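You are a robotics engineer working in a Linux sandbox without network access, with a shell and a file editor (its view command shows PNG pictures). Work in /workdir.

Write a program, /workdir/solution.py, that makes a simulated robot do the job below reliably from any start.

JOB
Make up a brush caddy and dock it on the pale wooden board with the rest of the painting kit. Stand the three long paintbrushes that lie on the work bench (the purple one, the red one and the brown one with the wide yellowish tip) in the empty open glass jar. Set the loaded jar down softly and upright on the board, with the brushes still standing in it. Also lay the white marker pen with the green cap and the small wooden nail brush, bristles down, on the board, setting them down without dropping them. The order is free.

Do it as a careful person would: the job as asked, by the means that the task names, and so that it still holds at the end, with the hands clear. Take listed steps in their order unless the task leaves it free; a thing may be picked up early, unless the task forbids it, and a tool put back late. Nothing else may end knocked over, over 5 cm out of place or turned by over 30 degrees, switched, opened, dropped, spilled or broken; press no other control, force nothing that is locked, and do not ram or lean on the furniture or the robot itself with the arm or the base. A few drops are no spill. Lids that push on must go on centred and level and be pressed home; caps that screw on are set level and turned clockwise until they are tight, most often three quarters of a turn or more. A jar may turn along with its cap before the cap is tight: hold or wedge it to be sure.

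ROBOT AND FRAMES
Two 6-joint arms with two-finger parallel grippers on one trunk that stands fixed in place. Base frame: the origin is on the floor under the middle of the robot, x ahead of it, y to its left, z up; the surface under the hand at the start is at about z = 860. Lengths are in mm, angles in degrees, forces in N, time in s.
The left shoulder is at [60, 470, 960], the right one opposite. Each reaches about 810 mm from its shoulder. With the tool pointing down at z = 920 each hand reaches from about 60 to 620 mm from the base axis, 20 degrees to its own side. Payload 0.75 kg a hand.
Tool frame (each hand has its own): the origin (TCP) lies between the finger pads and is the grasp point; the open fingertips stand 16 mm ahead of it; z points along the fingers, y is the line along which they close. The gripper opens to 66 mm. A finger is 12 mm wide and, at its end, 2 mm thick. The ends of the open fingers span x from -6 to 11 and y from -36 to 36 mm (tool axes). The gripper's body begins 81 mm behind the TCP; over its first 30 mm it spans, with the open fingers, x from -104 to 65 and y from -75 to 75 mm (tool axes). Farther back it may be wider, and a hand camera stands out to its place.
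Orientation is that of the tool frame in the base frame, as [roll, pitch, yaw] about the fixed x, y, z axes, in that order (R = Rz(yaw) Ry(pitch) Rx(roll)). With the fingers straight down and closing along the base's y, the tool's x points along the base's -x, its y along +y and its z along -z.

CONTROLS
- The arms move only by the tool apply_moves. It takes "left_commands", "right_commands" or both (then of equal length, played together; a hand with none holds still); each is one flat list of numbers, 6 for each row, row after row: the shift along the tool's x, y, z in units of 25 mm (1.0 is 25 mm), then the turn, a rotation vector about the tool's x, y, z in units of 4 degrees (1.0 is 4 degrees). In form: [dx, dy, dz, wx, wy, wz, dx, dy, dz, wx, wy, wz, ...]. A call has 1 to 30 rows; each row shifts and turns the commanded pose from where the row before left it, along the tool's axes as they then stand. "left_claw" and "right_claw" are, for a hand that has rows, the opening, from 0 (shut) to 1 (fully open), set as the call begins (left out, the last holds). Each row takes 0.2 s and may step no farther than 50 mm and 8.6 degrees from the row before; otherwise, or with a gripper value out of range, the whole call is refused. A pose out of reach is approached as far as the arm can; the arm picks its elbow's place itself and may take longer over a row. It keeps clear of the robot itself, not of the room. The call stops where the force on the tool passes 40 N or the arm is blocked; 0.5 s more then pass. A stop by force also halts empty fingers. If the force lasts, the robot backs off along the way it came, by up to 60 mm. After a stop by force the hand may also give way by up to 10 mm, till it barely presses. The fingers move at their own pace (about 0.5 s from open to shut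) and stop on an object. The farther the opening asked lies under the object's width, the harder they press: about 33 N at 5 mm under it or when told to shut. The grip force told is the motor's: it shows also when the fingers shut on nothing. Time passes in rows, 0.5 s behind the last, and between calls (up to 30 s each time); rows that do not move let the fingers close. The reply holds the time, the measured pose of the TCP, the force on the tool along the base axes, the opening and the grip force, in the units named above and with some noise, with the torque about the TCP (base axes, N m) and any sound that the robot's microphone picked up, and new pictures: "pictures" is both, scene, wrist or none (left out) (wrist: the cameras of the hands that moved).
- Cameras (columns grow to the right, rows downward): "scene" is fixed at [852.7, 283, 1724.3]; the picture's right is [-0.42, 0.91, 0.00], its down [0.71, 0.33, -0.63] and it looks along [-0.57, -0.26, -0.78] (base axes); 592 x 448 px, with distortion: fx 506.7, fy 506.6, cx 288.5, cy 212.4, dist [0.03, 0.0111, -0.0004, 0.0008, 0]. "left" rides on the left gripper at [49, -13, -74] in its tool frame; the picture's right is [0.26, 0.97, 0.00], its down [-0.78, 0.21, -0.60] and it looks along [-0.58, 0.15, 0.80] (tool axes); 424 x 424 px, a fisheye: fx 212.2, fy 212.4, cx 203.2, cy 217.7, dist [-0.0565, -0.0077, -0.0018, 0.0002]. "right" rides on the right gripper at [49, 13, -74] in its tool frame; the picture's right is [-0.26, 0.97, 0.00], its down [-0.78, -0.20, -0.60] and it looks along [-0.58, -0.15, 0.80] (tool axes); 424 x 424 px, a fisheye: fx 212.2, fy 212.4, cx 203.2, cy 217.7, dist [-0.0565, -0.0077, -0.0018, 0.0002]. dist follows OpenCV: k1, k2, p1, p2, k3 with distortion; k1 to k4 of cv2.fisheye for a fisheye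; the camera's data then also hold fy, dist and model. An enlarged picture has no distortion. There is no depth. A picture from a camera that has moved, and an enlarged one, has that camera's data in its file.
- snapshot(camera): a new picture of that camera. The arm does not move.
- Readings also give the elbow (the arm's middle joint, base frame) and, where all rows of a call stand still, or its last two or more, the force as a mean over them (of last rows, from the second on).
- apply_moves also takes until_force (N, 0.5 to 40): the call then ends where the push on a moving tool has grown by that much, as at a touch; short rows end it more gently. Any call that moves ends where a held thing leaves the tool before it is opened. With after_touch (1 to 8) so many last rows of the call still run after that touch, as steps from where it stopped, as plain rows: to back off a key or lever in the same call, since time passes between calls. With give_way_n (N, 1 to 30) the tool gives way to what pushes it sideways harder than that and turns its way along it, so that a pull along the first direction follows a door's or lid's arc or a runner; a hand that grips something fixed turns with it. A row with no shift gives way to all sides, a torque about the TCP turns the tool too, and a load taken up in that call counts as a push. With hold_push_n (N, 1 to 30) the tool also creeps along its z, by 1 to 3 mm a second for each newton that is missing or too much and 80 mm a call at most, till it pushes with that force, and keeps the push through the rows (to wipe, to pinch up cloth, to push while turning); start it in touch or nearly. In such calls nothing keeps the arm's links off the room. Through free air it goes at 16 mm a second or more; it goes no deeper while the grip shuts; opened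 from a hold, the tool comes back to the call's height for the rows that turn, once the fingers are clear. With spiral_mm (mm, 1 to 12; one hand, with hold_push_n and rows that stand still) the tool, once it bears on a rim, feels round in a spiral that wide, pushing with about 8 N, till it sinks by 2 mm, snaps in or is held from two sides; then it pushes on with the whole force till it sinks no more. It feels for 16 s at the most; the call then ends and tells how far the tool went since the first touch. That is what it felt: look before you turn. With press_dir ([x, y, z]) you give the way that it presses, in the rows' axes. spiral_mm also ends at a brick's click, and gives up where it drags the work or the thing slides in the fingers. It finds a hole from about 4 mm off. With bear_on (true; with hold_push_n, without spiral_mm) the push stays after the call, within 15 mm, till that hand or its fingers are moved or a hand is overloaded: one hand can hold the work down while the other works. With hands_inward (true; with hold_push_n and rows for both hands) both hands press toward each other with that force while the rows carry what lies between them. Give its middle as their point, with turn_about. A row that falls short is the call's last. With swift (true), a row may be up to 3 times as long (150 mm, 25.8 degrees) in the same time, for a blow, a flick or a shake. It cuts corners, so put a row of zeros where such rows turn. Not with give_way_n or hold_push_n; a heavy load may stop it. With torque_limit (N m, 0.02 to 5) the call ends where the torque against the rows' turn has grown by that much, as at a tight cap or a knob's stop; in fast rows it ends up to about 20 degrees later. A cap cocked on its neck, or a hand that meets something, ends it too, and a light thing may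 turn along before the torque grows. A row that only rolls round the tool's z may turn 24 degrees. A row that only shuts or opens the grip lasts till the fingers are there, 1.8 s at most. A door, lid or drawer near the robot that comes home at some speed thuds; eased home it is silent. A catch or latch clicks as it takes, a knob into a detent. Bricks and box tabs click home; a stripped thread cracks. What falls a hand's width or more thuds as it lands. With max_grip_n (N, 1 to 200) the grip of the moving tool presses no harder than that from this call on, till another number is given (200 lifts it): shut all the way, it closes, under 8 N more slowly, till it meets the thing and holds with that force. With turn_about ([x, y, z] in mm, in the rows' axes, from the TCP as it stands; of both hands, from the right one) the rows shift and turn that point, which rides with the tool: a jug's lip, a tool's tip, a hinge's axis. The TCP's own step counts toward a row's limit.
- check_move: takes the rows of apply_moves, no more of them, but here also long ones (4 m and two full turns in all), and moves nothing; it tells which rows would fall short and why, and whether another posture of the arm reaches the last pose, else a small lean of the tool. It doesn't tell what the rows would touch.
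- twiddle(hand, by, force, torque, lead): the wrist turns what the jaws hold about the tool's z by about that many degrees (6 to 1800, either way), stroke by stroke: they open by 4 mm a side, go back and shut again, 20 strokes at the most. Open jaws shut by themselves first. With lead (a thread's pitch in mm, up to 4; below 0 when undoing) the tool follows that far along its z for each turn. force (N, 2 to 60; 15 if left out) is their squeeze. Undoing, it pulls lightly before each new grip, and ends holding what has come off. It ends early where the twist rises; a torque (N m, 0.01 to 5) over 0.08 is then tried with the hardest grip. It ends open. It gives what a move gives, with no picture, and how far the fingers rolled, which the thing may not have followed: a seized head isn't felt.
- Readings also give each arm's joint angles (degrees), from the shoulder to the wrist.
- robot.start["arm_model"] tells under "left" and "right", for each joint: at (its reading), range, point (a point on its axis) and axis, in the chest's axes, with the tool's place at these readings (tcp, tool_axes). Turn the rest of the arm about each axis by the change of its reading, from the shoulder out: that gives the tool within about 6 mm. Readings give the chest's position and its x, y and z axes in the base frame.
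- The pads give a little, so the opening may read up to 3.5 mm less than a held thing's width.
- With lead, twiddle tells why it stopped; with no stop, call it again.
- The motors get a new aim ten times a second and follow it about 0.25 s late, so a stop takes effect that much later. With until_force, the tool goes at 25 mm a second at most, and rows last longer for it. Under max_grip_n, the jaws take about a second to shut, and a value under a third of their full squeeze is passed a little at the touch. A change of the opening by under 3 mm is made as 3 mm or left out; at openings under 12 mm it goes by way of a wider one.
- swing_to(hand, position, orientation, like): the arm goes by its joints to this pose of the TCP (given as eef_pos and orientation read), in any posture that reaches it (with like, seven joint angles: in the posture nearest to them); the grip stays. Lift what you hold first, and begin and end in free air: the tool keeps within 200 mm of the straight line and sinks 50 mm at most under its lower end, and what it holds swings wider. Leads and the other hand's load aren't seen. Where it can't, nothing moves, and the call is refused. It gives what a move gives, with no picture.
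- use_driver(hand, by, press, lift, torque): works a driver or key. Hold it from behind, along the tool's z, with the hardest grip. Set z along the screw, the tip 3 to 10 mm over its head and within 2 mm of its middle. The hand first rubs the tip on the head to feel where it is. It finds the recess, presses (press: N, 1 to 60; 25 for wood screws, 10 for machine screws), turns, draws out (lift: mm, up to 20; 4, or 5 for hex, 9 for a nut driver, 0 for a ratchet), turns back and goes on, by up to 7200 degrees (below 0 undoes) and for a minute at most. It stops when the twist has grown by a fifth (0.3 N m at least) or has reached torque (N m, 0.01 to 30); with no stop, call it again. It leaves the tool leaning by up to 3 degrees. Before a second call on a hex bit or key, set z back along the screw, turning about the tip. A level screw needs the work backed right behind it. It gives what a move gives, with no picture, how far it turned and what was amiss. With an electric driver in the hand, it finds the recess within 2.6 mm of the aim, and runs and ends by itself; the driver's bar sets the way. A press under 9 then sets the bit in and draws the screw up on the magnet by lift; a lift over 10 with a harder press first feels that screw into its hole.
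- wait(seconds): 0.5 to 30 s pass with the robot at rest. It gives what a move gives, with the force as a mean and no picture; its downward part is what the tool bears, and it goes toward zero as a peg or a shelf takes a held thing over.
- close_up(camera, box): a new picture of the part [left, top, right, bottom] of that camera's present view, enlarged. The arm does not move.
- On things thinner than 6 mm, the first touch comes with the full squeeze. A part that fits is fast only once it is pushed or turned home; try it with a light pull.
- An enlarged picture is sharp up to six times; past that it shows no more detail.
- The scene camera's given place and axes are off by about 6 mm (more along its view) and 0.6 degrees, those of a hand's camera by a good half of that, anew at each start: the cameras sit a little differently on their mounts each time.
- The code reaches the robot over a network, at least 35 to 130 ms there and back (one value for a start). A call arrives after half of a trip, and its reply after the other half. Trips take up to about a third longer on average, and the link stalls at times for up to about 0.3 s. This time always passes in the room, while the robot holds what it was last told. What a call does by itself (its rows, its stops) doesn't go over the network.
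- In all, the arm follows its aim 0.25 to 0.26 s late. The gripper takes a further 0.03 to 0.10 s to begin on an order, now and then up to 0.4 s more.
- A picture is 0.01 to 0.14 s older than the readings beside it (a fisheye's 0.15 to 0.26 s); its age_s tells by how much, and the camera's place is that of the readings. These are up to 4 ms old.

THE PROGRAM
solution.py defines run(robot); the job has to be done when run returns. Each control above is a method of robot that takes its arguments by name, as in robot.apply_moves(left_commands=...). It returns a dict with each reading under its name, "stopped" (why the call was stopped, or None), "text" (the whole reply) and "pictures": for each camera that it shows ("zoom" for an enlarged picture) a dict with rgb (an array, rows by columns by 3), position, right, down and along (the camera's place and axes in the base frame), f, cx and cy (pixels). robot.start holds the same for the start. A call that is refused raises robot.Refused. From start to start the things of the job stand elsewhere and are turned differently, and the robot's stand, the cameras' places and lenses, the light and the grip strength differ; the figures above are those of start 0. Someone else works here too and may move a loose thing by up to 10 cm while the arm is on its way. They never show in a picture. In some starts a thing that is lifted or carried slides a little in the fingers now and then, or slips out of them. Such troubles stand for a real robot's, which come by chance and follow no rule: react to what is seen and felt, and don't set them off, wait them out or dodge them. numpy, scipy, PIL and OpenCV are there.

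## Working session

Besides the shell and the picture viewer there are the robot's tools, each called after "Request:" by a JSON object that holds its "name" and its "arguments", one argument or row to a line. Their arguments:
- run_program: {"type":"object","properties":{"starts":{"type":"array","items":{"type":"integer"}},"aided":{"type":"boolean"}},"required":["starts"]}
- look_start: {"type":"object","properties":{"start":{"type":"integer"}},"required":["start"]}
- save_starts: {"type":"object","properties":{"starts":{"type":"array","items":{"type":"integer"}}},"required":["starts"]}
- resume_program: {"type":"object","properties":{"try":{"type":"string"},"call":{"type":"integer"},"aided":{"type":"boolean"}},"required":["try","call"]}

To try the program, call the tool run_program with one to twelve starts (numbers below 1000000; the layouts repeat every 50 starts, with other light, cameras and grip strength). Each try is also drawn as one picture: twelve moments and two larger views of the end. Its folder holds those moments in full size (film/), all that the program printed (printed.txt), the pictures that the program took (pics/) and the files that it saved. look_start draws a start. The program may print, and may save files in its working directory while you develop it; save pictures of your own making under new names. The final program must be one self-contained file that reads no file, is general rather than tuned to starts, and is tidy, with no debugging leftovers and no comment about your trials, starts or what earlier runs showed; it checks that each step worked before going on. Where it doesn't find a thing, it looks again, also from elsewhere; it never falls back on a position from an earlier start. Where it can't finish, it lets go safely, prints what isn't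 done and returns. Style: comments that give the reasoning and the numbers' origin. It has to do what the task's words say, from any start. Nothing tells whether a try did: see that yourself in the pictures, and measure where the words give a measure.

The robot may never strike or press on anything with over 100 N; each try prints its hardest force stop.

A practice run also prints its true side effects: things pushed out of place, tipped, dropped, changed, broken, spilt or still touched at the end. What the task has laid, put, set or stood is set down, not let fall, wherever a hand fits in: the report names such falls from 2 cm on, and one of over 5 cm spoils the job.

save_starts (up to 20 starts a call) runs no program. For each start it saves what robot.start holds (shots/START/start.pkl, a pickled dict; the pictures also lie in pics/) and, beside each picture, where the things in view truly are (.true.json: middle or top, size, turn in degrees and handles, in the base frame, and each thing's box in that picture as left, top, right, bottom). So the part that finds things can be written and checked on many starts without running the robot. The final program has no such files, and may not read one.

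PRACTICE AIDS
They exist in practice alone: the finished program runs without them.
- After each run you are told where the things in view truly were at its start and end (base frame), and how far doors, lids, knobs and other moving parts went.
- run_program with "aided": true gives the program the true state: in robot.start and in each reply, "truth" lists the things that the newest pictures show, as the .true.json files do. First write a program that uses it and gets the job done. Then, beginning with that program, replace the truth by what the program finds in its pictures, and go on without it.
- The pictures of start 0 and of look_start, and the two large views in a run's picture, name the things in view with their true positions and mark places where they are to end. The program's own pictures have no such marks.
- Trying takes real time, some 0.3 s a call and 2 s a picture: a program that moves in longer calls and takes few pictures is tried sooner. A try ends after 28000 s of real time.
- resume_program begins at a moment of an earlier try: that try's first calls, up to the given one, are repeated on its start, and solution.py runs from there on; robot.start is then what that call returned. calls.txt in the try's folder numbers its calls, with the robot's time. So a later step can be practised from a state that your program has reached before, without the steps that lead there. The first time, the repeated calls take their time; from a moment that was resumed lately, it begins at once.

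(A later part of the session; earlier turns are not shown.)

Request:
{"name": "run_program", "arguments": {
  "starts": [0],
  "aided": true
}}

```text
start 0: the program ran to its end; ended at 256 s after 167 calls; force stops 0; side effects: none; picture: runs/010_start0/film.png
truly, at the start (base frame, mm): purple flat brush middle [450.0, 325.0, 865.0], turned 97.0 degrees; open empty jar middle [501.0, 111.0, 903.0], turned -76.0 degrees; red flat brush middle [321.0, 403.0, 865.0], turned -155.0 degrees; wide bristle brush middle [465.0, -208.0, 865.0], turned 83.0 degrees; birch painting panel middle [322.0, 36.0, 869.0], turned -10.0 degrees; marker pen middle [365.0, 255.0, 869.0], turned -119.0 degrees; nail brush middle [349.0, -208.0, 877.0], turned 12.0 degrees; batch stamp middle [480.0, -670.0, 899.0], turned -90.0 degrees; recipe card middle [330.0, -730.0, 860.0], its own corners [[288.0, -669.0, 860.0], [297.0, -796.0, 860.0], [372.0, -791.0, 860.0], [363.0, -664.0, 860.0]], 100% lying open; pigment spoon middle [600.0, 275.0, 867.0], turned 5.0 degrees; weighing dish middle [400.0, 590.0, 875.0], turned -90.0 degrees; granite grinding slab middle [615.0, 435.0, 870.0], turned -87.0 degrees; navy jar lid middle [634.0, 131.0, 865.0], turned -90.0 degrees
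truly, at the end (base frame, mm): purple flat brush middle [388.0, 4.0, 973.0], turned -15.0 degrees; open empty jar middle [364.0, 7.0, 921.0], turned -78.0 degrees; red flat brush middle [384.0, 17.0, 969.0], turned -4.0 degrees; wide bristle brush middle [363.0, 29.0, 971.0], turned 69.0 degrees; birch painting panel middle [322.0, 36.0, 869.0], turned -10.0 degrees; marker pen middle [325.0, 86.0, 887.0], turned 168.0 degrees; nail brush middle [287.0, 23.0, 895.0], turned 37.0 degrees; weighing dish middle [400.0, 590.0, 875.0], turned -90.0 degrees; recipe card middle [330.0, -730.0, 860.0], its own corners [[288.0, -669.0, 860.0], [297.0, -796.0, 860.0], [372.0, -791.0, 860.0], [363.0, -664.0, 860.0]], 100% lying open; batch stamp middle [480.0, -670.0, 899.0], turned -90.0 degrees; granite grinding slab middle [615.0, 435.0, 870.0], turned -87.0 degrees
0 tilt 3
   ~131 red flat brush by [-4. -4.  0.] to [525.0, 122.0, 951.0] yaw 1.0 -2.0 tilt 59
   ~132 purple flat brush by [-6. -3.  0.] to [524.0, 107.0, 955.0] yaw -10.0 -15.0 tilt 63
   ~132 red flat brush by [-4. -2. -1.] to [521.0, 120.0, 950.0] yaw -2.0 -4.0 tilt 61
   ~132 wide bristle brush by [-5. -3.  0.] to [507.0, 118.0, 958.0] yaw 45.0 48.0 tilt 69
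  132 lower_into_jar -> None [([524.0, 107.0, 955.0], -15.0, 63, [862.0, 1048.0]), ([521.0, 120.0, 950.0], -4.0, 61, [863.0, 1038.0]), ([507.0, 118.0, 958.0], 48.0, 69, [863.0, 1053.0]), ([501.0, 111.0, 903.0], -77.0, 0, [860.0, 946.0])]
134 survey 
  135 inspect -> <jar [498.3 109.8 860. ] y0 s0.66 err [-2.7 -1.2] 0> 
136 pick_jar   <left jar az190 t-45 r0>
  142 fit_rim -> <jar [498.3 109.8 860. ] y0 s0.65 err [-2.7 -1.2] 0> 
  142 fit_fingers -> [0.7 0.  0. ] 0.88 
   ~145 wide bristle brush by [-9. 14. -5.] to [498.0, 132.0, 953.0] yaw 48.0 75.0 tilt 70
   ~146 purple flat brush by [-3.  3.  0.] to [522.0, 111.0, 955.0] yaw -12.0 -15.0 tilt 62
   ~146 open empty jar by [-3.  4.  0.] to [499.0, 115.0, 903.0] yaw -74.0 -78.0 tilt 1
   ~146 wide bristle brush by [-2.  5.  0.] to [496.0, 137.0, 953.0] yaw 75.0 71.0 tilt 70
   ~149 wide bristle brush by [ 2. -4.  1.] to [499.0, 133.0, 954.0] yaw 70.0 67.0 tilt 69
  151 lift -> None gap 55.1
152 bring_to_board   <left jar az190 t-45 r0> <jar [497.6 109.8 860. ] y0 s0.00 err [-2.4 -3.2] 0> 
  151 roomiest -> 11.30 <jar [360.8   4.7 878. ] y171 s0.00 err [-139.2 -108.3] 0> 
  157 scan ->  <board [315.5  31.5 860. ] y171 s0.47 err [-6.5 -4.5] 1>
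  157 board_in_place -> True 
  158 fit_rim -> <jar [361.9   7.8 903.1] y0 s0.56 err [-2.1 -2.2] 0> 
159 set_down   <left jar az190 t-45 r0> <jar [360.8   4.7 878. ] y0 s0.00 err [-3.2 -5.3] 0> [-0.7  2.1  0. ]
  160 touch_down -> None dz 2.3 gap 55.1 stop True
165 survey 
  166 inspect -> <board [316.5  33.5 860. ] y170 s0.66 err [-5.5 -2.5] 0> 
  167 inspect -> <jar [361.5   4.7 878. ] y0 s0.63 err [-2.5 -2.3] 0> 
The caddy and the kit are on the board.
END calls 168 pics 62 cpu 29
    purple brush ([388.0, 4.0, 973.0], -15.0, 64, [880.0, 1066.0])
    red brush ([384.0, 17.0, 969.0], -4.0, 62, [881.0, 1057.0])
    brown brush ([363.0, 29.0, 971.0], 69.0, 69, [878.0, 1064.0])
    marker ([325.0, 86.0, 887.0], 168.0, 18, [875.0, 898.0])
    nail brush ([287.0, 23.0, 895.0], 37.0, 0, [878.0, 912.0])
    board ([322.0, 36.0, 869.0], -10.0, 0, [860.0, 878.0])
    jar ([364.0, 7.0, 921.0], -78.0, 0, [878.0, 964.0])
```

```bash
cd /workdir; cat runs/010_start0/printed.txt | sed -n 12,125p | cut -c1-220
```

```text
19 pick   <left marker az0 t0 r0>
   ~19 marker pen by [-65.  -3.   0.] to [300.0, 252.0, 869.0] yaw -119.0 -119.0 tilt 2
  19 refine -> <marker [379.5 229.5 860. ] y233 s0.09 err [ 79.5 -22.5] -8> 
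Looking again: the marker is not where it was
21 survey 
  22 inspect -> <marker [359.5 248.5 860. ] y245 s0.00 err [60.5 -3.5] 4> 
  23 inspect -> <marker [296.5 251.  860. ] y240 s0.79 err [-2.5 -1. ] -1> 
24 pick   <left marker az0 t0 r0>
  24 refine -> <marker [300.5 247.  860. ] y244 s0.67 err [ 1.5 -5. ] 3> 
  26 refine -> <marker [299.5 252.  860. ] y244 s0.62 err [0.5 0. ] 3> 
  28 touch_down -> None dz 1.7 gap 41.8 stop True
  30 lift -> None gap 15.5
31 bring_to_board   <left marker az0 t0 r0> <marker [299.5 252.  860. ] y244 s0.62 err [ 1.5 -1. ] 3> 
  30 roomiest -> 12.31 <marker [322.3  79.  878. ] y171 s0.00 err [  24.3 -174. ] -70> 
  34 scan ->  <board [315.5  31.5 860. ] y171 s0.37 err [-6.5 -4.5] 1>
  34 board_in_place -> True 
  35 fit_held -> <marker [319.9  83.3 901. ] y169 s0.74 err [-1.1 -3.7] 1> <marker [323.1  78.5 901. ] y171 s0.00 err [ 2.1 -8.5] 3>([321.0, 87.0, 907.0], 168.0, 6, [895.0, 919.0])
36 set_down   <left marker az0 t0 r0> <marker [322.3  79.  878. ] y171 s0.00 err [ 1.3 -8. ] 3> [-3.2  4.8  0. ]
  38 touch_down -> None dz 7.3 gap 15.5 stop True
42 survey 
  43 inspect -> <board [317.5  33.5 860. ] y171 s0.88 err [-4.5 -2.5] 1> 
  44 inspect -> <marker [320.3  83.  878. ] y168 s0.81 err [-4.7 -3. ] 0> 
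45 pick   <right nail brush az0 t0 r0>
  46 refine -> <nail brush [ 355.5 -207.5  860. ] y9 s0.96 err [6.5 0.5] -3> 
  49 refine -> <nail brush [ 354.5 -206.5  860. ] y9 s0.95 err [5.5 1.5] -3> 
  53 lift -> None gap 34.9
54 bring_to_board   <right nail brush az0 t0 r0> <nail brush [ 354.5 -206.5  860. ] y9 s0.95 err [ 5.5 -1.5] -4> 
  53 roomiest -> 12.38 <nail brush [278.7  24.9 878. ] y32 s0.00 err [-70.3 229.9] 19> 
  57 scan ->  <board [315.5  33.5 860. ] y171 s0.56 err [-6.5 -2.5] 1>
  57 board_in_place -> True 
  58 fit_held -> <nail brush [265.4  26.6 899.7] y28 s0.51 err [-7.6  0.6] -9> <nail brush [279.   25.8 899.7] y32 s0.00 err [ 6.  -0.2] -5>([273.0, 26.0, 918.0], 37.0, 0, [900.0, 935.0])
59 set_down   <right nail brush az0 t0 r0> <nail brush [278.7  24.9 878. ] y32 s0.00 err [ 5.7 -1.1] -5> [-13.6   0.8   0. ]
  60 touch_down -> None dz -1.3 gap 34.9 stop True
65 survey 
  66 inspect -> <nail brush [281.7  20.9 878. ] y35 s0.88 err [-5.3 -2.1] -2> 
67 pick   <left purple brush az180 t15 r0>
  67 refine -> <purple brush [454.5 321.5 860. ] y101 s1.03 err [ 4.5 -3.5] 4> 
  68 refine -> <purple brush [453.5 322.5 860. ] y100 s1.02 err [ 3.5 -2.5] 3> 
  70 touch_down -> None dz 2.6 gap 33.5 stop True
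  72 lift -> None gap 8.3
73 stand_in_jar   <left purple brush az180 t15 r0> <purple brush [453.5 322.5 860. ] y100 s1.02 err [ 4.5 -3.5] 3>
  72 standing -> 0.00 0 
  76 fit_rim -> <jar [498.3 109.8 860. ] y0 s0.72 err [-2.7 -1.2] 0> 
  76 fit_tip -> [0.  6.3 0. ] 1.00 
  78 fit_rim -> <jar [498.3 109.8 860. ] y0 s0.54 err [-2.7 -1.2] 0> 
79 lower_into_jar   
  82 touch_down -> None dz 7.3 gap 8.3 stop True
  84 lower_into_jar -> None [([525.0, 110.0, 955.0], -9.0, 60, [863.0, 1046.0]), ([501.0, 111.0, 903.0], -76.0, 0, [860.0, 946.0])]
86 survey 
87 pick   <left red brush az180 t15 r0>
  87 refine -> <red brush [318.5 396.5 860. ] y207 s0.86 err [-2.5 -6.5] 2> 
  88 refine -> <red brush [316.5 397.5 860. ] y208 s0.84 err [-4.5 -5.5] 3> 
  90 touch_down -> None dz 1.4 gap 34.2 stop True
  92 lift -> None gap 8.3
93 stand_in_jar   <left red brush az180 t15 r0> <red brush [316.5 397.5 860. ] y208 s0.84 err [-2.5 -4.5] 3>
  92 standing -> 0.00 0 
  96 fit_rim -> <jar [498.3 109.1 860. ] y0 s0.69 err [-2.7 -1.9] 0> 
  96 fit_tip -> [6.3 7.7 0. ] 1.00 
  98 fit_rim -> <jar [498.3 109.8 860. ] y0 s0.53 err [-2.7 -1.2] 0> 
99 lower_into_jar   
  102 touch_down -> None dz -0.7 gap 8.3 stop True
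  104 lower_into_jar -> None [([524.0, 105.0, 955.0], -11.0, 60, [863.0, 1046.0]), ([521.0, 116.0, 950.0], -9.0, 61, [863.0, 1037.0]), ([501.0, 111.0, 903.0], -76.0, 0, [860.0, 946.0])]
106 survey 
107 pick   <right brown brush az180 t-5 r0>
  107 refine -> <brown brush [ 467.  -217.5  860. ] y80 s0.98 err [ 2.  -9.5] -3> 
  109 refine -> <brown brush [ 466.  -216.5  860. ] y79 s1.03 err [ 1.  -8.5] -4> 
  111 touch_down -> None dz 0.4 gap 33.8 stop True
  114 lift -> None gap 8.6
115 stand_in_jar   <right brown brush az180 t-5 r0> <brown brush [ 466.  -216.5  860. ] y79 s1.03 err [ 3.  -8.5] -3>
  114 standing -> 2.71 30 
  123 fit_rim -> <jar [498.3 109.1 860. ] y0 s0.70 err [-2.7 -1.9] 0> 
  123 fit_tip -> [ -2.8 -11.9   0. ] 1.00 
  127 fit_rim -> <jar [497.6 109.1 860. ] y0 s0.54 err [-3.4 -1.9] 0> 
128 lower_into_jar   
   ~129 purple flat brush by [6. 8. 0.] to [530.0, 113.0, 955.0] yaw -11.0 -6.0 tilt 58
   ~129 red flat brush by [4. 8. 1.] to [525.0, 124.0, 951.0] yaw -9.0 0.0 tilt 59
   ~130 purple flat brush by [5. 1. 0.] to [535.0, 114.0, 955.0] yaw -6.0 -6.0 tilt 55
   ~130 red flat brush by [4. 2. 0.] to [529.0, 126.0, 951.0] yaw 0.0 1.0 tilt 57
  130 touch_down -> None dz 0.4 gap 8.6 stop True
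   ~131 purple flat brush by [-5. -4.  0.] to [530.0, 110.0, 955.0] yaw -6.0 -10.0 tilt 57
   ~131 open empty jar by [-3. -2. -2.] to [503.0, 111.0, 904.0] yaw -76.0 -77.0 tilt 3
   ~131 red flat brush by [-4. -4.  0.] to [525.0, 122.0, 951.0] yaw 1.0 -2.0 tilt 59
   ~132 purple flat brush by [-6. -3.  0.] to [524.0, 107.0, 955.0] yaw -10.0 -15.0 tilt 63
   ~132 red flat brush by [-4. -2. -1.] to [521.0, 120.0, 950.0] yaw -2.0 -4.0 tilt 61
   ~132 wide bristle brush by [-5. -3.  0.] to [507.0, 118.0, 958.0] yaw 45.0 48.0 tilt 69
  132 lower_into_jar -> None [([524.0, 107.0, 955.0], -15.0, 63, [862.0, 1048.0]), ([521.0, 120.0, 950.0], -4.0, 61, [863.0, 1038.0]), ([507.0, 118.0, 958.0], 48.0, 69, [863.0, 1053.0]), ([501.0, 111.0, 903.0], -77.0, 0,
134 survey 
  135 inspect -> <jar [498.3 109.8 860. ] y0 s0.66 err [-2.7 -1.2] 0> 
136 pick_jar   <left jar az190 t-45 r0>
  142 fit_rim -> <jar [498.3 109.8 860. ] y0 s0.65 err [-2.7 -1.2] 0> 
  142 fit_fingers -> [0.7 0.  0. ] 0.88 
   ~145 wide bristle brush by [-9. 14. -5.] to [498.0, 132.0, 953.0] yaw 48.0 75.0 tilt 70
   ~146 purple flat brush by [-3.  3.  0.] to [522.0, 111.0, 955.0] yaw -12.0 -15.0 tilt 62
   ~146 open empty jar by [-3.  4.  0.] to [499.0, 115.0, 903.0] yaw -74.0 -78.0 tilt 1
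   ~146 wide bristle brush by [-2.  5.  0.] to [496.0, 137.0, 953.0] yaw 75.0 71.0 tilt 70
   ~149 wide bristle brush by [ 2. -4.  1.] to [499.0, 133.0, 954.0] yaw 70.0 67.0 tilt 69
  151 lift -> None gap 55.1
152 bring_to_board   <left jar az190 t-45 r0> <jar [497.6 109.8 860. ] y0 s0.00 err [-2.4 -3.2] 0> 
  151 roomiest -> 11.30 <jar [360.8   4.7 878. ] y171 s0.00 err [-139.2 -108.3] 0> 
  157 scan ->  <board [315.5  31.5 860. ] y171 s0.47 err [-6.5 -4.5] 1>
  157 board_in_place -> True 
  158 fit_rim -> <jar [361.9   7.8 903.1] y0 s0.56 err [-2.1 -2.2] 0> 
159 set_down   <left jar az190 t-45 r0> <jar [360.8   4.7 878. ] y0 s0.00 err [-3.2 -5.3] 0> [-0.7  2.1  0. ]
  160 touch_down -> None dz 2.3 gap 55.1 stop True
165 survey 
  166 inspect -> <board [316.5  33.5 860. ] y170 s0.66 err [-5.5 -2.5] 0> 
  167 inspect -> <jar [361.5   4.7 878. ] y0 s0.63 err [-2.5 -2.3] 0> 
The caddy and the kit are on the board.
END calls 168 pics 62 cpu 29
    purple brush ([388.0, 4.0, 973.0], -15.0, 64, [880.0, 1066.0])
    red brush ([384.0, 17.0, 969.0], -4.0, 62, [881.0, 1057.0])
    brown brush ([363.0, 29.0, 971.0], 69.0, 69, [878.0, 1064.0])
    marker ([325.0, 86.0, 887.0], 168.0, 18, [875.0, 898.0])
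    nail brush ([287.0, 23.0, 895.0], 37.0, 0, [878.0, 912.0])
```

View /workdir/runs/010_start0/film.png

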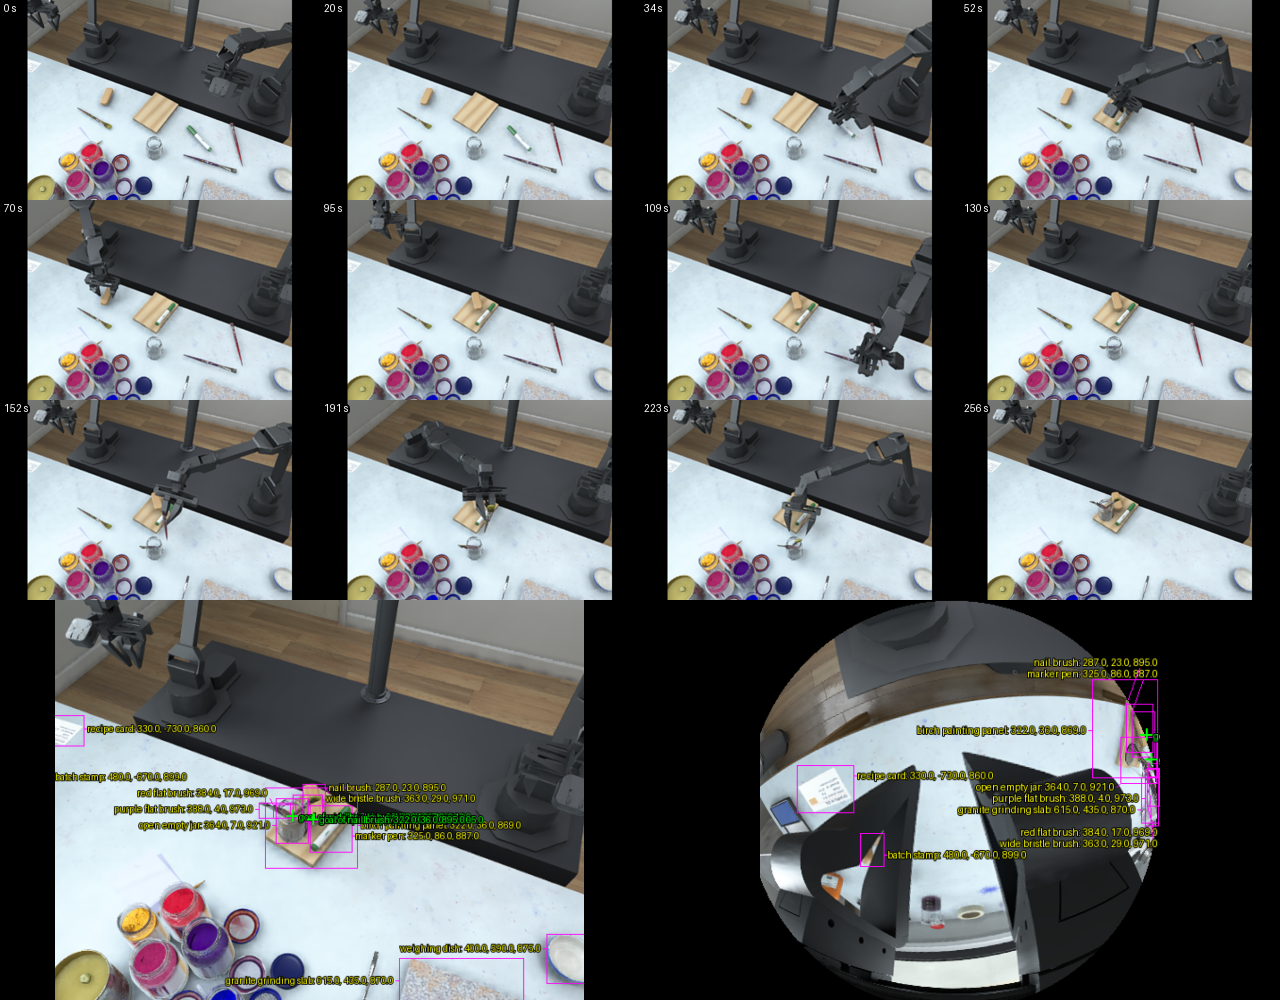

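Request:
{"name": "run_program", "arguments": {
  "starts": [1,2,3,4,5,6,7,8,9,10,11,12],
  "aided": true
}}

```text
start 1: the program ran to its end; ended at 359 s after 209 calls; force stops 0; side effects: none; picture: runs/011_start1/film.png
truly, at the start (base frame, mm): purple flat brush middle [452.0, 245.0, 865.0], turned 85.0 degrees; open empty jar middle [540.0, -60.0, 903.0], turned -56.0 degrees; red flat brush middle [382.0, 264.0, 865.0], turned 86.0 degrees; wide bristle brush middle [463.0, -273.0, 865.0], turned 92.0 degrees; birch painting panel middle [378.0, 19.0, 869.0], turned 0.0 degrees; marker pen middle [332.0, 220.0, 869.0], turned -82.0 degrees; nail brush middle [341.0, -208.0, 877.0], turned -148.0 degrees
truly, at the end (base frame, mm): purple flat brush middle [419.0, -19.0, 973.0], turned -91.0 degrees; open empty jar middle [427.0, 4.0, 921.0], turned -56.0 degrees; red flat brush middle [388.0, 264.0, 865.0], turned 86.0 degrees; wide bristle brush middle [449.0, 3.0, 970.0], turned 12.0 degrees; birch painting panel middle [378.0, 19.0, 869.0], turned 0.0 degrees; marker pen middle [369.0, 53.0, 886.0], turned -2.0 degrees; nail brush middle [334.0, 5.0, 895.0], turned -133.0 degrees; weighing dish middle [450.0, 540.0, 875.0], turned -90.0 degrees; pestle middle [407.0, 729.0, 954.0], turned -34.0 degrees; mortar middle [436.0, 710.0, 905.0], turned -60.0 degrees; recipe card middle [380.0, -780.0, 860.0], its own corners [[338.0, -719.0, 860.0], [346.0, -846.0, 860.0], [422.0, -841.0, 860.0], [413.0, -714.0, 860.0]], 100% lying open; batch stamp middle [530.0, -720.0, 899.0], turned -90.0 degrees
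163 survey 
164 pick   <left red brush az180 t-5 r0>
  164 refine -> <red brush [388. 284. 860.] y90 s0.74 err [ 0. 20.] 4> 
  165 refine -> <red brush [389. 272. 860.] y270 s0.66 err [1. 8.] -176> 
Looking again: the red brush is not where it was
168 survey 
169 pick   <right purple brush az180 t15 r0>
  169 refine -> <purple brush [ 445.5 -268.5  860. ] y78 s0.13 err [ -86.5 -185.5] 169> 
Looking again: the purple brush is not where it was
171 survey 
172 pick   <left red brush az180 t-5 r0>
  172 refine -> <red brush [387. 277. 860.] y90 s0.81 err [-1. 13.] 4> 
  173 refine -> <red brush [388. 277. 860.] y270 s0.71 err [ 0. 13.] -176> 
Looking again: the red brush is not where it was
176 survey 
177 pick_jar   <right jar az180 t-45 r0>
  181 fit_rim -> <jar [543.5 -54.9 860. ] y0 s0.61 err [3.5 5.1] 0> 
  181 fit_fingers -> [4.9 9.1 0. ] 0.91 
   ~188 purple flat brush by [2. 4. 2.] to [536.0, -79.0, 958.0] yaw -88.0 -86.0 tilt 74
  190 lift -> None gap 54.4
191 bring_to_board   <right jar az180 t-45 r0> <jar [538.6 -64.  860. ] y0 s0.00 err [-1.4 -5. ] 0> 
  190 roomiest -> 12.12 <jar [424.8   2.3 878. ] y1 s0.00 err [-115.2   61.3] 0> 
  195 scan ->  <board [379.5  15.5 860. ] y1 s0.36 err [ 1.5 -3.5] 1>
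  195 board_in_place -> True 
  196 fit_rim -> <jar [428.5   7.3 898.3] y0 s0.44 err [2.5 2.3] 0> 
197 set_down   <right jar az180 t-45 r0> <jar [424.8   2.3 878. ] y0 s0.00 err [-1.2 -2.7] 0> [0. 0. 0.]
  199 touch_down -> None dz 8.6 gap 54.4 stop True
   ~201 purple flat brush by [-3. -3. -2.] to [419.0, -19.0, 973.0] yaw -87.0 -91.0 tilt 61
204 survey 
  205 inspect -> <jar [429.7   7.9 878. ] y0 s0.60 err [2.7 3.9] 0> 
  206 inspect -> <purple brush [ 446.5 -313.5  860. ] y72 s-1.00 err [  27.5 -294.5] 163> 
  207 inspect -> <purple brush [ 333.5 -170.5  860. ] y69 s0.58 err [ -85.5 -151.5] 160> 
  208 inspect -> <purple brush [675. -58. 860.] y256 s0.43 err [256. -39.] -13> 
  209 inspect -> <purple brush [373.  87. 860.] y1 s0.22 err [-46. 106.] 92> 
Not in place: purple brush, red brush
END calls 210 pics 90 cpu 59
    purple brush ([419.0, -19.0, 973.0], -91.0, 61, [881.0, 1066.0])
    red brush ([388.0, 264.0, 865.0], 86.0, 45, [856.0, 874.0])
    brown brush ([449.0, 3.0, 970.0], 12.0, 110, [878.0, 1061.0])
    marker ([369.0, 53.0, 886.0], -2.0, 54, [872.0, 900.0])
    nail brush ([334.0, 5.0, 895.0], -133.0, 0, [878.0, 912.0])
    board ([378.0, 19.0, 869.0], 0.0, 0, [860.0, 878.0])
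    jar ([427.0, 4.0, 921.0], -56.0, 0, [878.0, 964.0])

start 2: the program ran to its end; ended at 408 s after 269 calls; force stops 0; side effects: none; picture: runs/011_start2/film.png
truly, at the start (base frame, mm): purple flat brush middle [390.0, 170.0, 865.0], turned -90.0 degrees; open empty jar middle [430.0, -33.0, 903.0], turned 177.0 degrees; red flat brush middle [314.0, 240.0, 865.0], turned 107.0 degrees; wide bristle brush middle [446.0, -183.0, 865.0], turned 90.0 degrees; birch painting panel middle [283.0, -49.0, 869.0], turned -104.0 degrees; marker pen middle [259.0, 87.0, 869.0], turned -172.0 degrees; nail brush middle [311.0, -335.0, 877.0], turned 175.0 degrees; red-stained jar lid middle [547.0, -88.0, 865.0], turned 90.0 degrees; red pigment jar middle [582.0, -183.0, 917.0], turned -90.0 degrees; pigment spoon middle [550.0, 175.0, 867.0], turned 5.0 degrees; navy jar lid middle [584.0, 31.0, 865.0], turned -90.0 degrees; violet pigment jar middle [620.0, -108.0, 917.0], turned -90.0 degrees; pencil middle [571.0, -242.0, 863.0], turned 157.0 degrees; lilac tissue middle [549.0, -303.0, 860.0], its own corners [[527.0, -226.0, 860.0], [476.0, -335.0, 860.0], [571.0, -379.0, 860.0], [622.0, -271.0, 860.0]], 100% lying open; white tissue middle [547.0, -324.0, 861.0], its own corners [[518.0, -250.0, 861.0], [477.0, -362.0, 860.0], [575.0, -398.0, 860.0], [616.0, -286.0, 862.0]], 100% lying open
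truly, at the end (base frame, mm): purple flat brush middle [334.0, -2.0, 973.0], turned 8.0 degrees; open empty jar middle [312.0, -10.0, 921.0], turned 176.0 degrees; red flat brush middle [326.0, 6.0, 969.0], turned 15.0 degrees; wide bristle brush middle [333.0, -14.0, 970.0], turned 2.0 degrees; birch painting panel middle [282.0, -49.0, 869.0], turned -104.0 degrees; marker pen middle [234.0, -41.0, 888.0], turned 77.0 degrees; nail brush middle [284.0, -90.0, 895.0], turned -63.0 degrees; weighing dish middle [350.0, 490.0, 875.0], turned -90.0 degrees; pestle middle [307.0, 679.0, 954.0], turned -34.0 degrees; mortar middle [336.0, 660.0, 905.0], turned -60.0 degrees; porcelain muller middle [485.0, 510.0, 911.0], turned -90.0 degrees; granite grinding slab middle [565.0, 335.0, 870.0], turned -87.0 degrees; white tissue middle [547.0, -324.0, 861.0], its own corners [[518.0, -250.0, 861.0], [477.0, -362.0, 860.0], [575.0, -398.0, 860.0], [616.0, -286.0, 862.0]], 100% lying open; dish of linseed oil middle [595.0, 515.0, 875.0], turned -90.0 degrees; lilac tissue middle [549.0, -303.0, 860.0], its own corners [[527.0, -226.0, 860.0], [476.0, -335.0, 860.0], [571.0, -379.0, 860.0], [622.0, -271.0, 860.0]], 100% lying open; recipe card middle [280.0, -830.0, 860.0], its own corners [[238.0, -769.0, 860.0], [246.0, -896.0, 860.0], [322.0, -891.0, 860.0], [313.0, -764.0, 860.0]], 100% lying open
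truly, parts that move: right hot plate heat dial turns from 210 (shut) to 0 (open) degrees: 210 at the start, 210 to 210 on the way, 210 at the end
 the jar
216 survey 
  217 inspect -> <marker [193. -51. 860.] y97 s0.33 err [-41. -10.] 20> 
  218 inspect -> <marker [ 219.5 -172.   860. ] y288 s0.30 err [ -14.5 -131. ] -149> 
  219 inspect -> <marker [ 187.5 -173.5  860. ] y258 s0.31 err [ -46.5 -132.5] -179> 
220 search  marker
  222 inspect -> <marker [451.5 237.5 860. ] y114 s0.00 err [217.5 278.5] 37> 
  225 inspect -> <marker [ 264.6 -149.3  878. ] y24 s0.06 err [  30.6 -108.3] -53> 
  228 inspect -> <marker [229.6 -47.8 878. ] y79 s0.30 err [-4.4 -6.8] 2> 
  231 inspect -> <marker [229.5 -47.4 878. ] y79 s0.31 err [-4.5 -6.4] 2> 
232 pick_jar   <left jar az170 t-45 r0>
  236 fit_rim -> <jar [310.7 -14.  878. ] y0 s0.62 err [-1.3 -4. ] 0> 
  236 fit_fingers -> [-18.2 -11.2   0. ] 0.19 
Looking again: the fingers do not show beside the jar
240 survey 
  241 inspect -> <marker [193.  -51.5 860. ] y96 s0.34 err [-41.  -10.5] 19> 
  242 inspect -> <marker [ 181. -172.  860.] y252 s0.31 err [ -53. -131.] 175> 
  243 inspect -> <marker [ 205.5 -174.   860. ] y275 s0.31 err [ -28.5 -133. ] -162> 
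244 pick_jar   <left jar az170 t-45 r0>
  249 fit_rim -> <jar [310.7 -14.  878. ] y0 s0.62 err [-1.3 -4. ] 0> 
  249 fit_fingers -> [-18.2 -10.5   0. ] 0.18 
Looking again: the fingers do not show beside the jar
253 survey 
  254 inspect -> <marker [193. -51. 860.] y96 s0.34 err [-41. -10.] 19> 
  255 inspect -> <marker [ 219.5 -172.   860. ] y288 s0.30 err [ -14.5 -131. ] -149> 
  256 inspect -> <marker [ 187.5 -173.5  860. ] y258 s0.31 err [ -46.5 -132.5] -179> 
257 pick_jar   <left jar az170 t-45 r0>
  262 fit_rim -> <jar [310.7 -14.  878. ] y0 s0.62 err [-1.3 -4. ] 0> 
  262 fit_fingers -> [-18.2 -10.5   0. ] 0.18 
Looking again: the fingers do not show beside the jar
266 survey 
  267 inspect -> <marker [193. -51. 860.] y96 s0.33 err [-41. -10.] 19> 
  268 inspect -> <marker [ 219.5 -172.   860. ] y288 s0.29 err [ -14.5 -131. ] -149> 
  269 inspect -> <marker [ 187.5 -173.5  860. ] y258 s0.31 err [ -46.5 -132.5] -179> 
Not in place: marker, jar
END calls 270 pics 117 cpu 63
    purple brush ([334.0, -2.0, 973.0], 8.0, 65, [880.0, 1066.0])
    red brush ([326.0, 6.0, 969.0], 15.0, 67, [880.0, 1059.0])
    brown brush ([333.0, -14.0, 970.0], 2.0, 62, [880.0, 1061.0])
    marker ([234.0, -41.0, 888.0], 77.0, 36, [874.0, 901.0])
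    nail brush ([284.0, -90.0, 895.0], -63.0, 0, [878.0, 912.0])
    board ([282.0, -49.0, 869.0], -104.0, 0, [860.0, 878.0])
    jar ([312.0, -10.0, 921.0], 176.0, 0, [878.0, 964.0])

start 3: the program ran to its end; ended at 291 s after 188 calls; force stops 0; side effects: none; picture: runs/011_start3/film.png
truly, at the start (base frame, mm): purple flat brush middle [428.0, 297.0, 865.0], turned -73.0 degrees; open empty jar middle [506.0, 41.0, 903.0], turned -176.0 degrees; red flat brush middle [344.0, 257.0, 865.0], turned 94.0 degrees; wide bristle brush middle [469.0, -331.0, 865.0], turned 96.0 degrees; birch painting panel middle [315.0, -20.0, 869.0], turned 103.0 degrees; marker pen middle [271.0, 175.0, 869.0], turned -71.0 degrees; nail brush middle [323.0, -244.0, 877.0], turned -139.0 degrees; red-stained jar lid middle [597.0, -37.0, 865.0], turned 90.0 degrees; red pigment jar middle [632.0, -133.0, 917.0], turned -90.0 degrees
truly, at the end (base frame, mm): purple flat brush middle [361.0, -54.0, 973.0], turned -3.0 degrees; open empty jar middle [338.0, -57.0, 921.0], turned 167.0 degrees; red flat brush middle [354.0, -43.0, 969.0], turned 8.0 degrees; wide bristle brush middle [357.0, -68.0, 970.0], turned -15.0 degrees; birch painting panel middle [315.0, -20.0, 869.0], turned 103.0 degrees; marker pen middle [268.0, -22.0, 887.0], turned 106.0 degrees; nail brush middle [320.0, 26.0, 895.0], turned -123.0 degrees; weighing dish middle [400.0, 540.0, 875.0], turned -90.0 degrees; pestle middle [357.0, 729.0, 954.0], turned -34.0 degrees; mortar middle [386.0, 710.0, 905.0], turned -60.0 degrees; recipe card middle [330.0, -780.0, 860.0], its own corners [[288.0, -719.0, 860.0], [297.0, -846.0, 860.0], [372.0, -841.0, 860.0], [363.0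, -714.0, 860.0]], 100% lying open; granite grinding slab middle [615.0, 385.0, 870.0], turned -87.0 degrees
truly, parts that move: right hot plate heat dial turns from 210 (shut) to 0 (open) degrees: 210 at the start, 210 to 210 on the way, 210 at the end
ey 
126 pick_jar   <left jar az190 t-45 r0>
  132 fit_rim -> <jar [508.8  39.  860. ] y0 s0.72 err [ 1.8 -1. ] 0> 
  132 fit_fingers -> [4.9 0.7 0. ] 0.84 
  140 lift -> None gap 54.7
141 bring_to_board   <left jar az190 t-45 r0> <jar [503.9  38.3 860. ] y0 s0.00 err [-3.1 -1.7] 0> 
  140 roomiest -> 15.36 <jar [344.6 -59.8 878. ] y103 s0.00 err [-162.4  -99.8] 0> 
  144 scan ->  <board [315.  -22.5 860. ] y103 s0.45 err [ 0.  -2.5] 0>
  144 board_in_place -> True 
  145 fit_rim -> <jar [355.  -57.4 901.8] y0 s0.71 err [ 7.  -2.4] 0> 
146 set_down   <left jar az190 t-45 r0> <jar [344.6 -59.8 878. ] y-20 s0.00 err [-3.4 -4.8] 0> [9.1 0.7 0. ]
  147 touch_down -> None dz 2.2 gap 54.7 stop True
151 survey 
  152 inspect -> <board [317.  -22.5 860. ] y103 s0.58 err [ 2.  -2.5] 0> 
  153 inspect -> <marker [265.8 -27.4 878. ] y102 s0.38 err [-2.2 -5.4] -4> 
  154 inspect -> <marker [248.  -30.5 860. ] y281 s0.37 err [-20.   -8.5] 175> 
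  155 inspect -> <marker [222.5  91.5 860. ] y102 s0.37 err [-45.5 113.5] -4> 
  156 inspect -> <marker [293.3 -50.2 878. ] y304 s0.32 err [ 25.3 -28.2] -162> 
  157 inspect -> <jar [343.2 -59.1 878. ] y0 s0.73 err [ 5.2 -2.1] 0> 
158 search  marker
  160 inspect -> <marker [486. 510. 860.] y202 s0.05 err [218. 532.] 96> 
  163 inspect -> <marker [310.7 -51.3 878. ] y23 s0.10 err [ 42.7 -29.3] -83> 
  166 inspect -> <marker [229.5  57.  860. ] y283 s0.34 err [-38.5  79. ] 177> 
  169 inspect -> <marker [265.  -27.2 878. ] y102 s0.40 err [-3.  -5.2] -4> 
170 pick   <right marker az0 t-10 r0>
  171 refine -> <marker [274. -25. 860.] y118 s0.38 err [ 6. -3.] 12> 
Looking again: the marker is not where it was
175 survey 
176 pick   <right marker az0 t-10 r0>
  178 refine -> <marker [268. -30. 860.] y110 s0.38 err [ 0. -8.] 4> 
Looking again: the marker is not where it was
181 survey 
182 pick   <right marker az0 t-10 r0>
  184 refine -> <marker [273. -24. 860.] y118 s0.39 err [ 5. -2.] 12> 
Looking again: the marker is not where it was
188 survey 
Not in place: marker
END calls 189 pics 74 cpu 42
    purple brush ([361.0, -54.0, 973.0], -3.0, 60, [881.0, 1064.0])
    red brush ([354.0, -43.0, 969.0], 8.0, 104, [879.0, 1059.0])
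    brown brush ([357.0, -68.0, 970.0], -15.0, 63, [879.0, 1061.0])
    marker ([268.0, -22.0, 887.0], 106.0, 0, [878.0, 896.0])
    nail brush ([320.0, 26.0, 895.0], -123.0, 0, [878.0, 912.0])
    board ([315.0, -20.0, 869.0], 103.0, 0, [860.0, 878.0])
    jar ([338.0, -57.0, 921.0], 167.0, 0, [878.0, 964.0])

start 4: the program ran to its end; ended at 312 s after 208 calls; force stops 0; side effects: none; picture: runs/011_start4/film.png
truly, at the start (base frame, mm): purple flat brush middle [426.0, 198.0, 865.0], turned -104.0 degrees; open empty jar middle [496.0, 39.0, 903.0], turned 179.0 degrees; red flat brush middle [350.0, 220.0, 865.0], turned -90.0 degrees; wide bristle brush middle [336.0, -213.0, 865.0], turned -172.0 degrees; birch painting panel middle [340.0, -10.0, 869.0], turned -90.0 degrees; marker pen middle [313.0, 236.0, 869.0], turned -93.0 degrees; nail brush middle [289.0, -352.0, 877.0], turned -58.0 degrees; red pigment jar middle [632.0, -133.0, 917.0], turned -90.0 degrees; red-stained jar lid middle [597.0, -37.0, 865.0], turned 90.0 degrees
truly, at the end (base frame, mm): purple flat brush middle [357.0, -75.0, 975.0], turned -48.0 degrees; open empty jar middle [350.0, -52.0, 921.0], turned 179.0 degrees; red flat brush middle [358.0, -62.0, 971.0], turned -38.0 degrees; wide bristle brush middle [372.0, -54.0, 970.0], turned 14.0 degrees; birch painting panel middle [340.0, -10.0, 869.0], turned -90.0 degrees; marker pen middle [294.0, 3.0, 888.0], turned 87.0 degrees; nail brush middle [349.0, 35.0, 895.0], turned 45.0 degrees; recipe card middle [330.0, -780.0, 860.0], its own corners [[288.0, -719.0, 860.0], [297.0, -846.0, 860.0], [372.0, -841.0, 860.0], [363.0, -714.0, 860.0]], 100% lying open; batch stamp middle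 [480.0, -720.0, 899.0], turned -90.0 degrees
l brush az180 t-20 r0>
  153 refine -> <nail brush [363.3 -26.7 878. ] y-38 s0.65 err [-5.7  3.3] 6> 
  156 refine -> <nail brush [359.3 -18.7 878. ] y-35 s0.68 err [-9.7 11.3] 9> 
   ~160 nail brush by [-4. -5.  0.] to [365.0, -35.0, 895.0] yaw 136.0 140.0 tilt 0
  161 lift -> None gap 35.6
162 bring_to_board   <left nail brush az180 t-20 r0> <nail brush [359.3 -18.7 878. ] y-35 s0.68 err [-5.7 16.3] 5> 
  161 roomiest -> 10.65 <nail brush [366.6  35.9 878. ] y230 s0.00 err [ 1.6 70.9] -90> 
  166 scan ->  <board [348.5  -1.  860. ] y91 s0.46 err [8.5 9. ] 1>
  166 board_in_place -> True 
  167 fit_held -> <nail brush [373.5  26.4 897.1] y-130 s0.61 err [15.5  2.4] 4> <nail brush [366.3  35.2 897.1] y-130 s0.00 err [ 8.3 11.2] 4>([358.0, 24.0, 903.0], 46.0, 7, [880.0, 925.0])
168 set_down   <left nail brush az180 t-20 r0> <nail brush [366.6  35.9 878. ] y230 s0.00 err [ 8.6 11.9] 4> [ 7.2 -8.8  0. ]
  171 touch_down -> None dz 10.3 gap 35.0 stop True
175 survey 
  176 inspect -> <nail brush [365.6  40.9 878. ] y224 s0.76 err [16.6  5.9] -1> 
  177 inspect -> <marker [307.4   5.7 878. ] y89 s0.65 err [13.4  2.7] 2> 
178 pick_jar   <right jar az200 t-45 r0>
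  185 fit_rim -> <jar [506.2  43.6 860. ] y0 s0.70 err [10.2  4.6] 0> 
  185 fit_fingers -> [-2.1 10.5  0. ] 0.78 
  193 lift -> None gap 54.5
194 bring_to_board   <right jar az200 t-45 r0> <jar [508.3  33.1 860. ] y0 s0.00 err [11.3 -5.9] 0> 
  193 roomiest -> 15.79 <jar [369.3 -43.6 878. ] y91 s0.00 err [-127.7  -82.6] 0> 
  198 scan ->  <board [348.5  -7.  860. ] y91 s0.49 err [8.5 3. ] 1>
  198 board_in_place -> True 
  199 fit_rim -> <jar [374.  -31.7 900.1] y0 s0.65 err [17.   6.3] 0> 
200 set_down   <right jar az200 t-45 r0> <jar [369.3 -43.6 878. ] y0 s0.00 err [12.3 -5.6] 0> [ 2.1 12.6  0. ]
  202 touch_down -> None dz 5.5 gap 54.5 stop True
206 survey 
  207 inspect -> <board [349.5  -6.  860. ] y90 s0.54 err [9.5 4. ] 0> 
  208 inspect -> <jar [365.8 -45.7 878. ] y0 s0.72 err [15.8  6.3] 0> 
The caddy and the kit are on the board.
END calls 209 pics 72 cpu 39
    purple brush ([357.0, -75.0, 975.0], -48.0, 69, [880.0, 1070.0])
    red brush ([358.0, -62.0, 971.0], -38.0, 80, [880.0, 1062.0])
    brown brush ([372.0, -54.0, 970.0], 14.0, 61, [881.0, 1060.0])
    marker ([294.0, 3.0, 888.0], 87.0, 36, [874.0, 901.0])
    nail brush ([349.0, 35.0, 895.0], 45.0, 0, [878.0, 912.0])
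    board ([340.0, -10.0, 869.0], -90.0, 0, [860.0, 878.0])
    jar ([350.0, -52.0, 921.0], 179.0, 0, [878.0, 964.0])

start 5: the program ran to its end; ended at 364 s after 206 calls; force stops 0; side effects: none; picture: runs/011_start5/film.png
truly, at the start (base frame, mm): purple flat brush middle [434.0, 170.0, 865.0], turned -92.0 degrees; open empty jar middle [493.0, -35.0, 903.0], turned -17.0 degrees; red flat brush middle [393.0, 224.0, 865.0], turned 86.0 degrees; wide bristle brush middle [469.0, -391.0, 865.0], turned 109.0 degrees; birch painting panel middle [319.0, -84.0, 869.0], turned -66.0 degrees; marker pen middle [259.0, 166.0, 869.0], turned 82.0 degrees; nail brush middle [287.0, -304.0, 877.0], turned 51.0 degrees; red pigment jar middle [632.0, -183.0, 917.0], turned -90.0 degrees; red-stained jar lid middle [597.0, -88.0, 865.0], turned 90.0 degrees; lilac tissue middle [599.0, -303.0, 860.0], its own corners [[577.0, -226.0, 860.0], [526.0, -335.0, 860.0], [621.0, -379.0, 860.0], [672.0, -271.0, 860.0]], 100% lying open; pencil middle [621.0, -242.0, 863.0], turned 157.0 degrees; white tissue middle [597.0, -324.0, 861.0], its own corners [[568.0, -250.0, 861.0], [527.0, -362.0, 860.0], [625.0, -398.0, 860.0], [666.0, -286.0, 862.0]], 100% lying open; violet pigment jar middle [670.0, -108.0, 917.0], turned -90.0 degrees; pigment spoon middle [600.0, 175.0, 867.0], turned 5.0 degrees; dried dye root middle [706.0, -233.0, 951.0], turned -115.0 degrees; navy jar lid middle [634.0, 31.0, 865.0], turned -90.0 degrees
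truly, at the end (base frame, mm): purple flat brush middle [373.0, -111.0, 973.0], turned -6.0 degrees; open empty jar middle [350.0, -115.0, 921.0], turned -19.0 degrees; red flat brush middle [363.0, -116.0, 971.0], turned -7.0 degrees; wide bristle brush middle [370.0, -124.0, 970.0], turned -8.0 degrees; birch painting panel middle [317.0, -85.0, 869.0], turned -66.0 degrees; marker pen middle [290.0, -92.0, 888.0], turned -65.0 degrees; nail brush middle [318.0, -38.0, 895.0], turned 70.0 degrees; weighing dish middle [400.0, 490.0, 875.0], turned -90.0 degrees; white tissue middle [597.0, -324.0, 861.0], its own corners [[568.0, -250.0, 861.0], [527.0, -362.0, 860.0], [625.0, -398.0, 860.0], [666.0, -286.0, 862.0]], 100% lying open
truly, parts that move: right hot plate heat dial turns from 210 (shut) to 0 (open) degrees: 210 at the start, 210 to 210 on the way, 210 at the end
rush az180 t15 r20>
  148 refine -> <brown brush [377. -69. 860.] y653 s0.56 err [-137.  -29.] -62> 
Looking again: the brown brush is not where it was
151 survey 
  151 cost_after_docking -> 37.41 
152 pick   <left brown brush az180 t15 r20>
  153 refine -> <brown brush [377. -70. 860.] y653 s0.56 err [-137.  -30.] -62> 
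Looking again: the brown brush is not where it was
156 survey 
  156 cost_after_docking -> 37.41 
157 pick   <left brown brush az180 t15 r20>
  158 refine -> <brown brush [379. -75. 860.] y653 s0.50 err [-135.  -35.] -62> 
Looking again: the brown brush is not where it was
161 survey 
  161 cost_after_docking -> 37.41 
162 pick   <left brown brush az180 t15 r20>
  163 refine -> <brown brush [377. -69. 860.] y653 s0.57 err [-137.  -29.] -62> 
Looking again: the brown brush is not where it was
166 survey 
167 pick_jar   <right jar az170 t-45 r0>
  172 fit_rim -> <jar [497.3 -31.1 860. ] y0 s0.75 err [4.3 1.9] 0> 
  172 fit_fingers -> [-1.4  7.7  0. ] 0.88 
   ~181 purple flat brush by [-1.  4.  1.] to [515.0, -24.0, 957.0] yaw -7.0 -5.0 tilt 71
   ~181 red flat brush by [-1.  4.  1.] to [505.0, -29.0, 954.0] yaw -2.0 -1.0 tilt 65
  183 lift -> None gap 55.4
184 bring_to_board   <right jar az170 t-45 r0> <jar [498.7 -38.8 860. ] y0 s0.00 err [ 6.7 -7.8] 0> 
  183 roomiest -> 9.52 <jar [ 362.1 -108.5  878. ] y114 s0.00 err [-129.9  -77.5] 0> 
  187 scan ->  <board [309.5 -89.5 860. ] y114 s0.24 err [-7.5 -4.5] 0>
  187 board_in_place -> False 
191 survey 
  191 roomiest -> 9.52 <jar [ 362.1 -108.5  878. ] y114 s0.00 err [-131.9  -75.5] 0> 
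  196 scan ->  <board [327.5 -81.5 860. ] y114 s0.23 err [10.5  3.5] 0>
  196 board_in_place -> True 
  197 fit_rim -> <jar [363.7 -99.6 902.5] y0 s0.63 err [8.7 3.4] 0> 
198 set_down   <right jar az170 t-45 r0> <jar [ 362.1 -108.5  878. ] y0 s0.00 err [ 7.1 -5.5] 0> [0.  9.1 0. ]
  201 touch_down -> None dz 7.2 gap 55.4 stop True
205 survey 
  206 inspect -> <jar [ 355.1 -113.4  878. ] y0 s0.68 err [5.1 1.6] 0> 
Not in place: brown brush
END calls 207 pics 70 cpu 55
    purple brush ([373.0, -111.0, 973.0], -6.0, 70, [879.0, 1068.0])
    red brush ([363.0, -116.0, 971.0], -7.0, 65, [881.0, 1061.0])
    brown brush ([370.0, -124.0, 970.0], -8.0, 61, [881.0, 1060.0])
    marker ([290.0, -92.0, 888.0], -65.0, 72, [875.0, 901.0])
    nail brush ([318.0, -38.0, 895.0], 70.0, 0, [878.0, 912.0])
    board ([317.0, -85.0, 869.0], -66.0, 0, [860.0, 878.0])
    jar ([350.0, -115.0, 921.0], -19.0, 0, [878.0, 964.0])

start 6: the program ran to its end; ended at 377 s after 255 calls; force stops 0; side effects: none; picture: runs/011_start6/film.png
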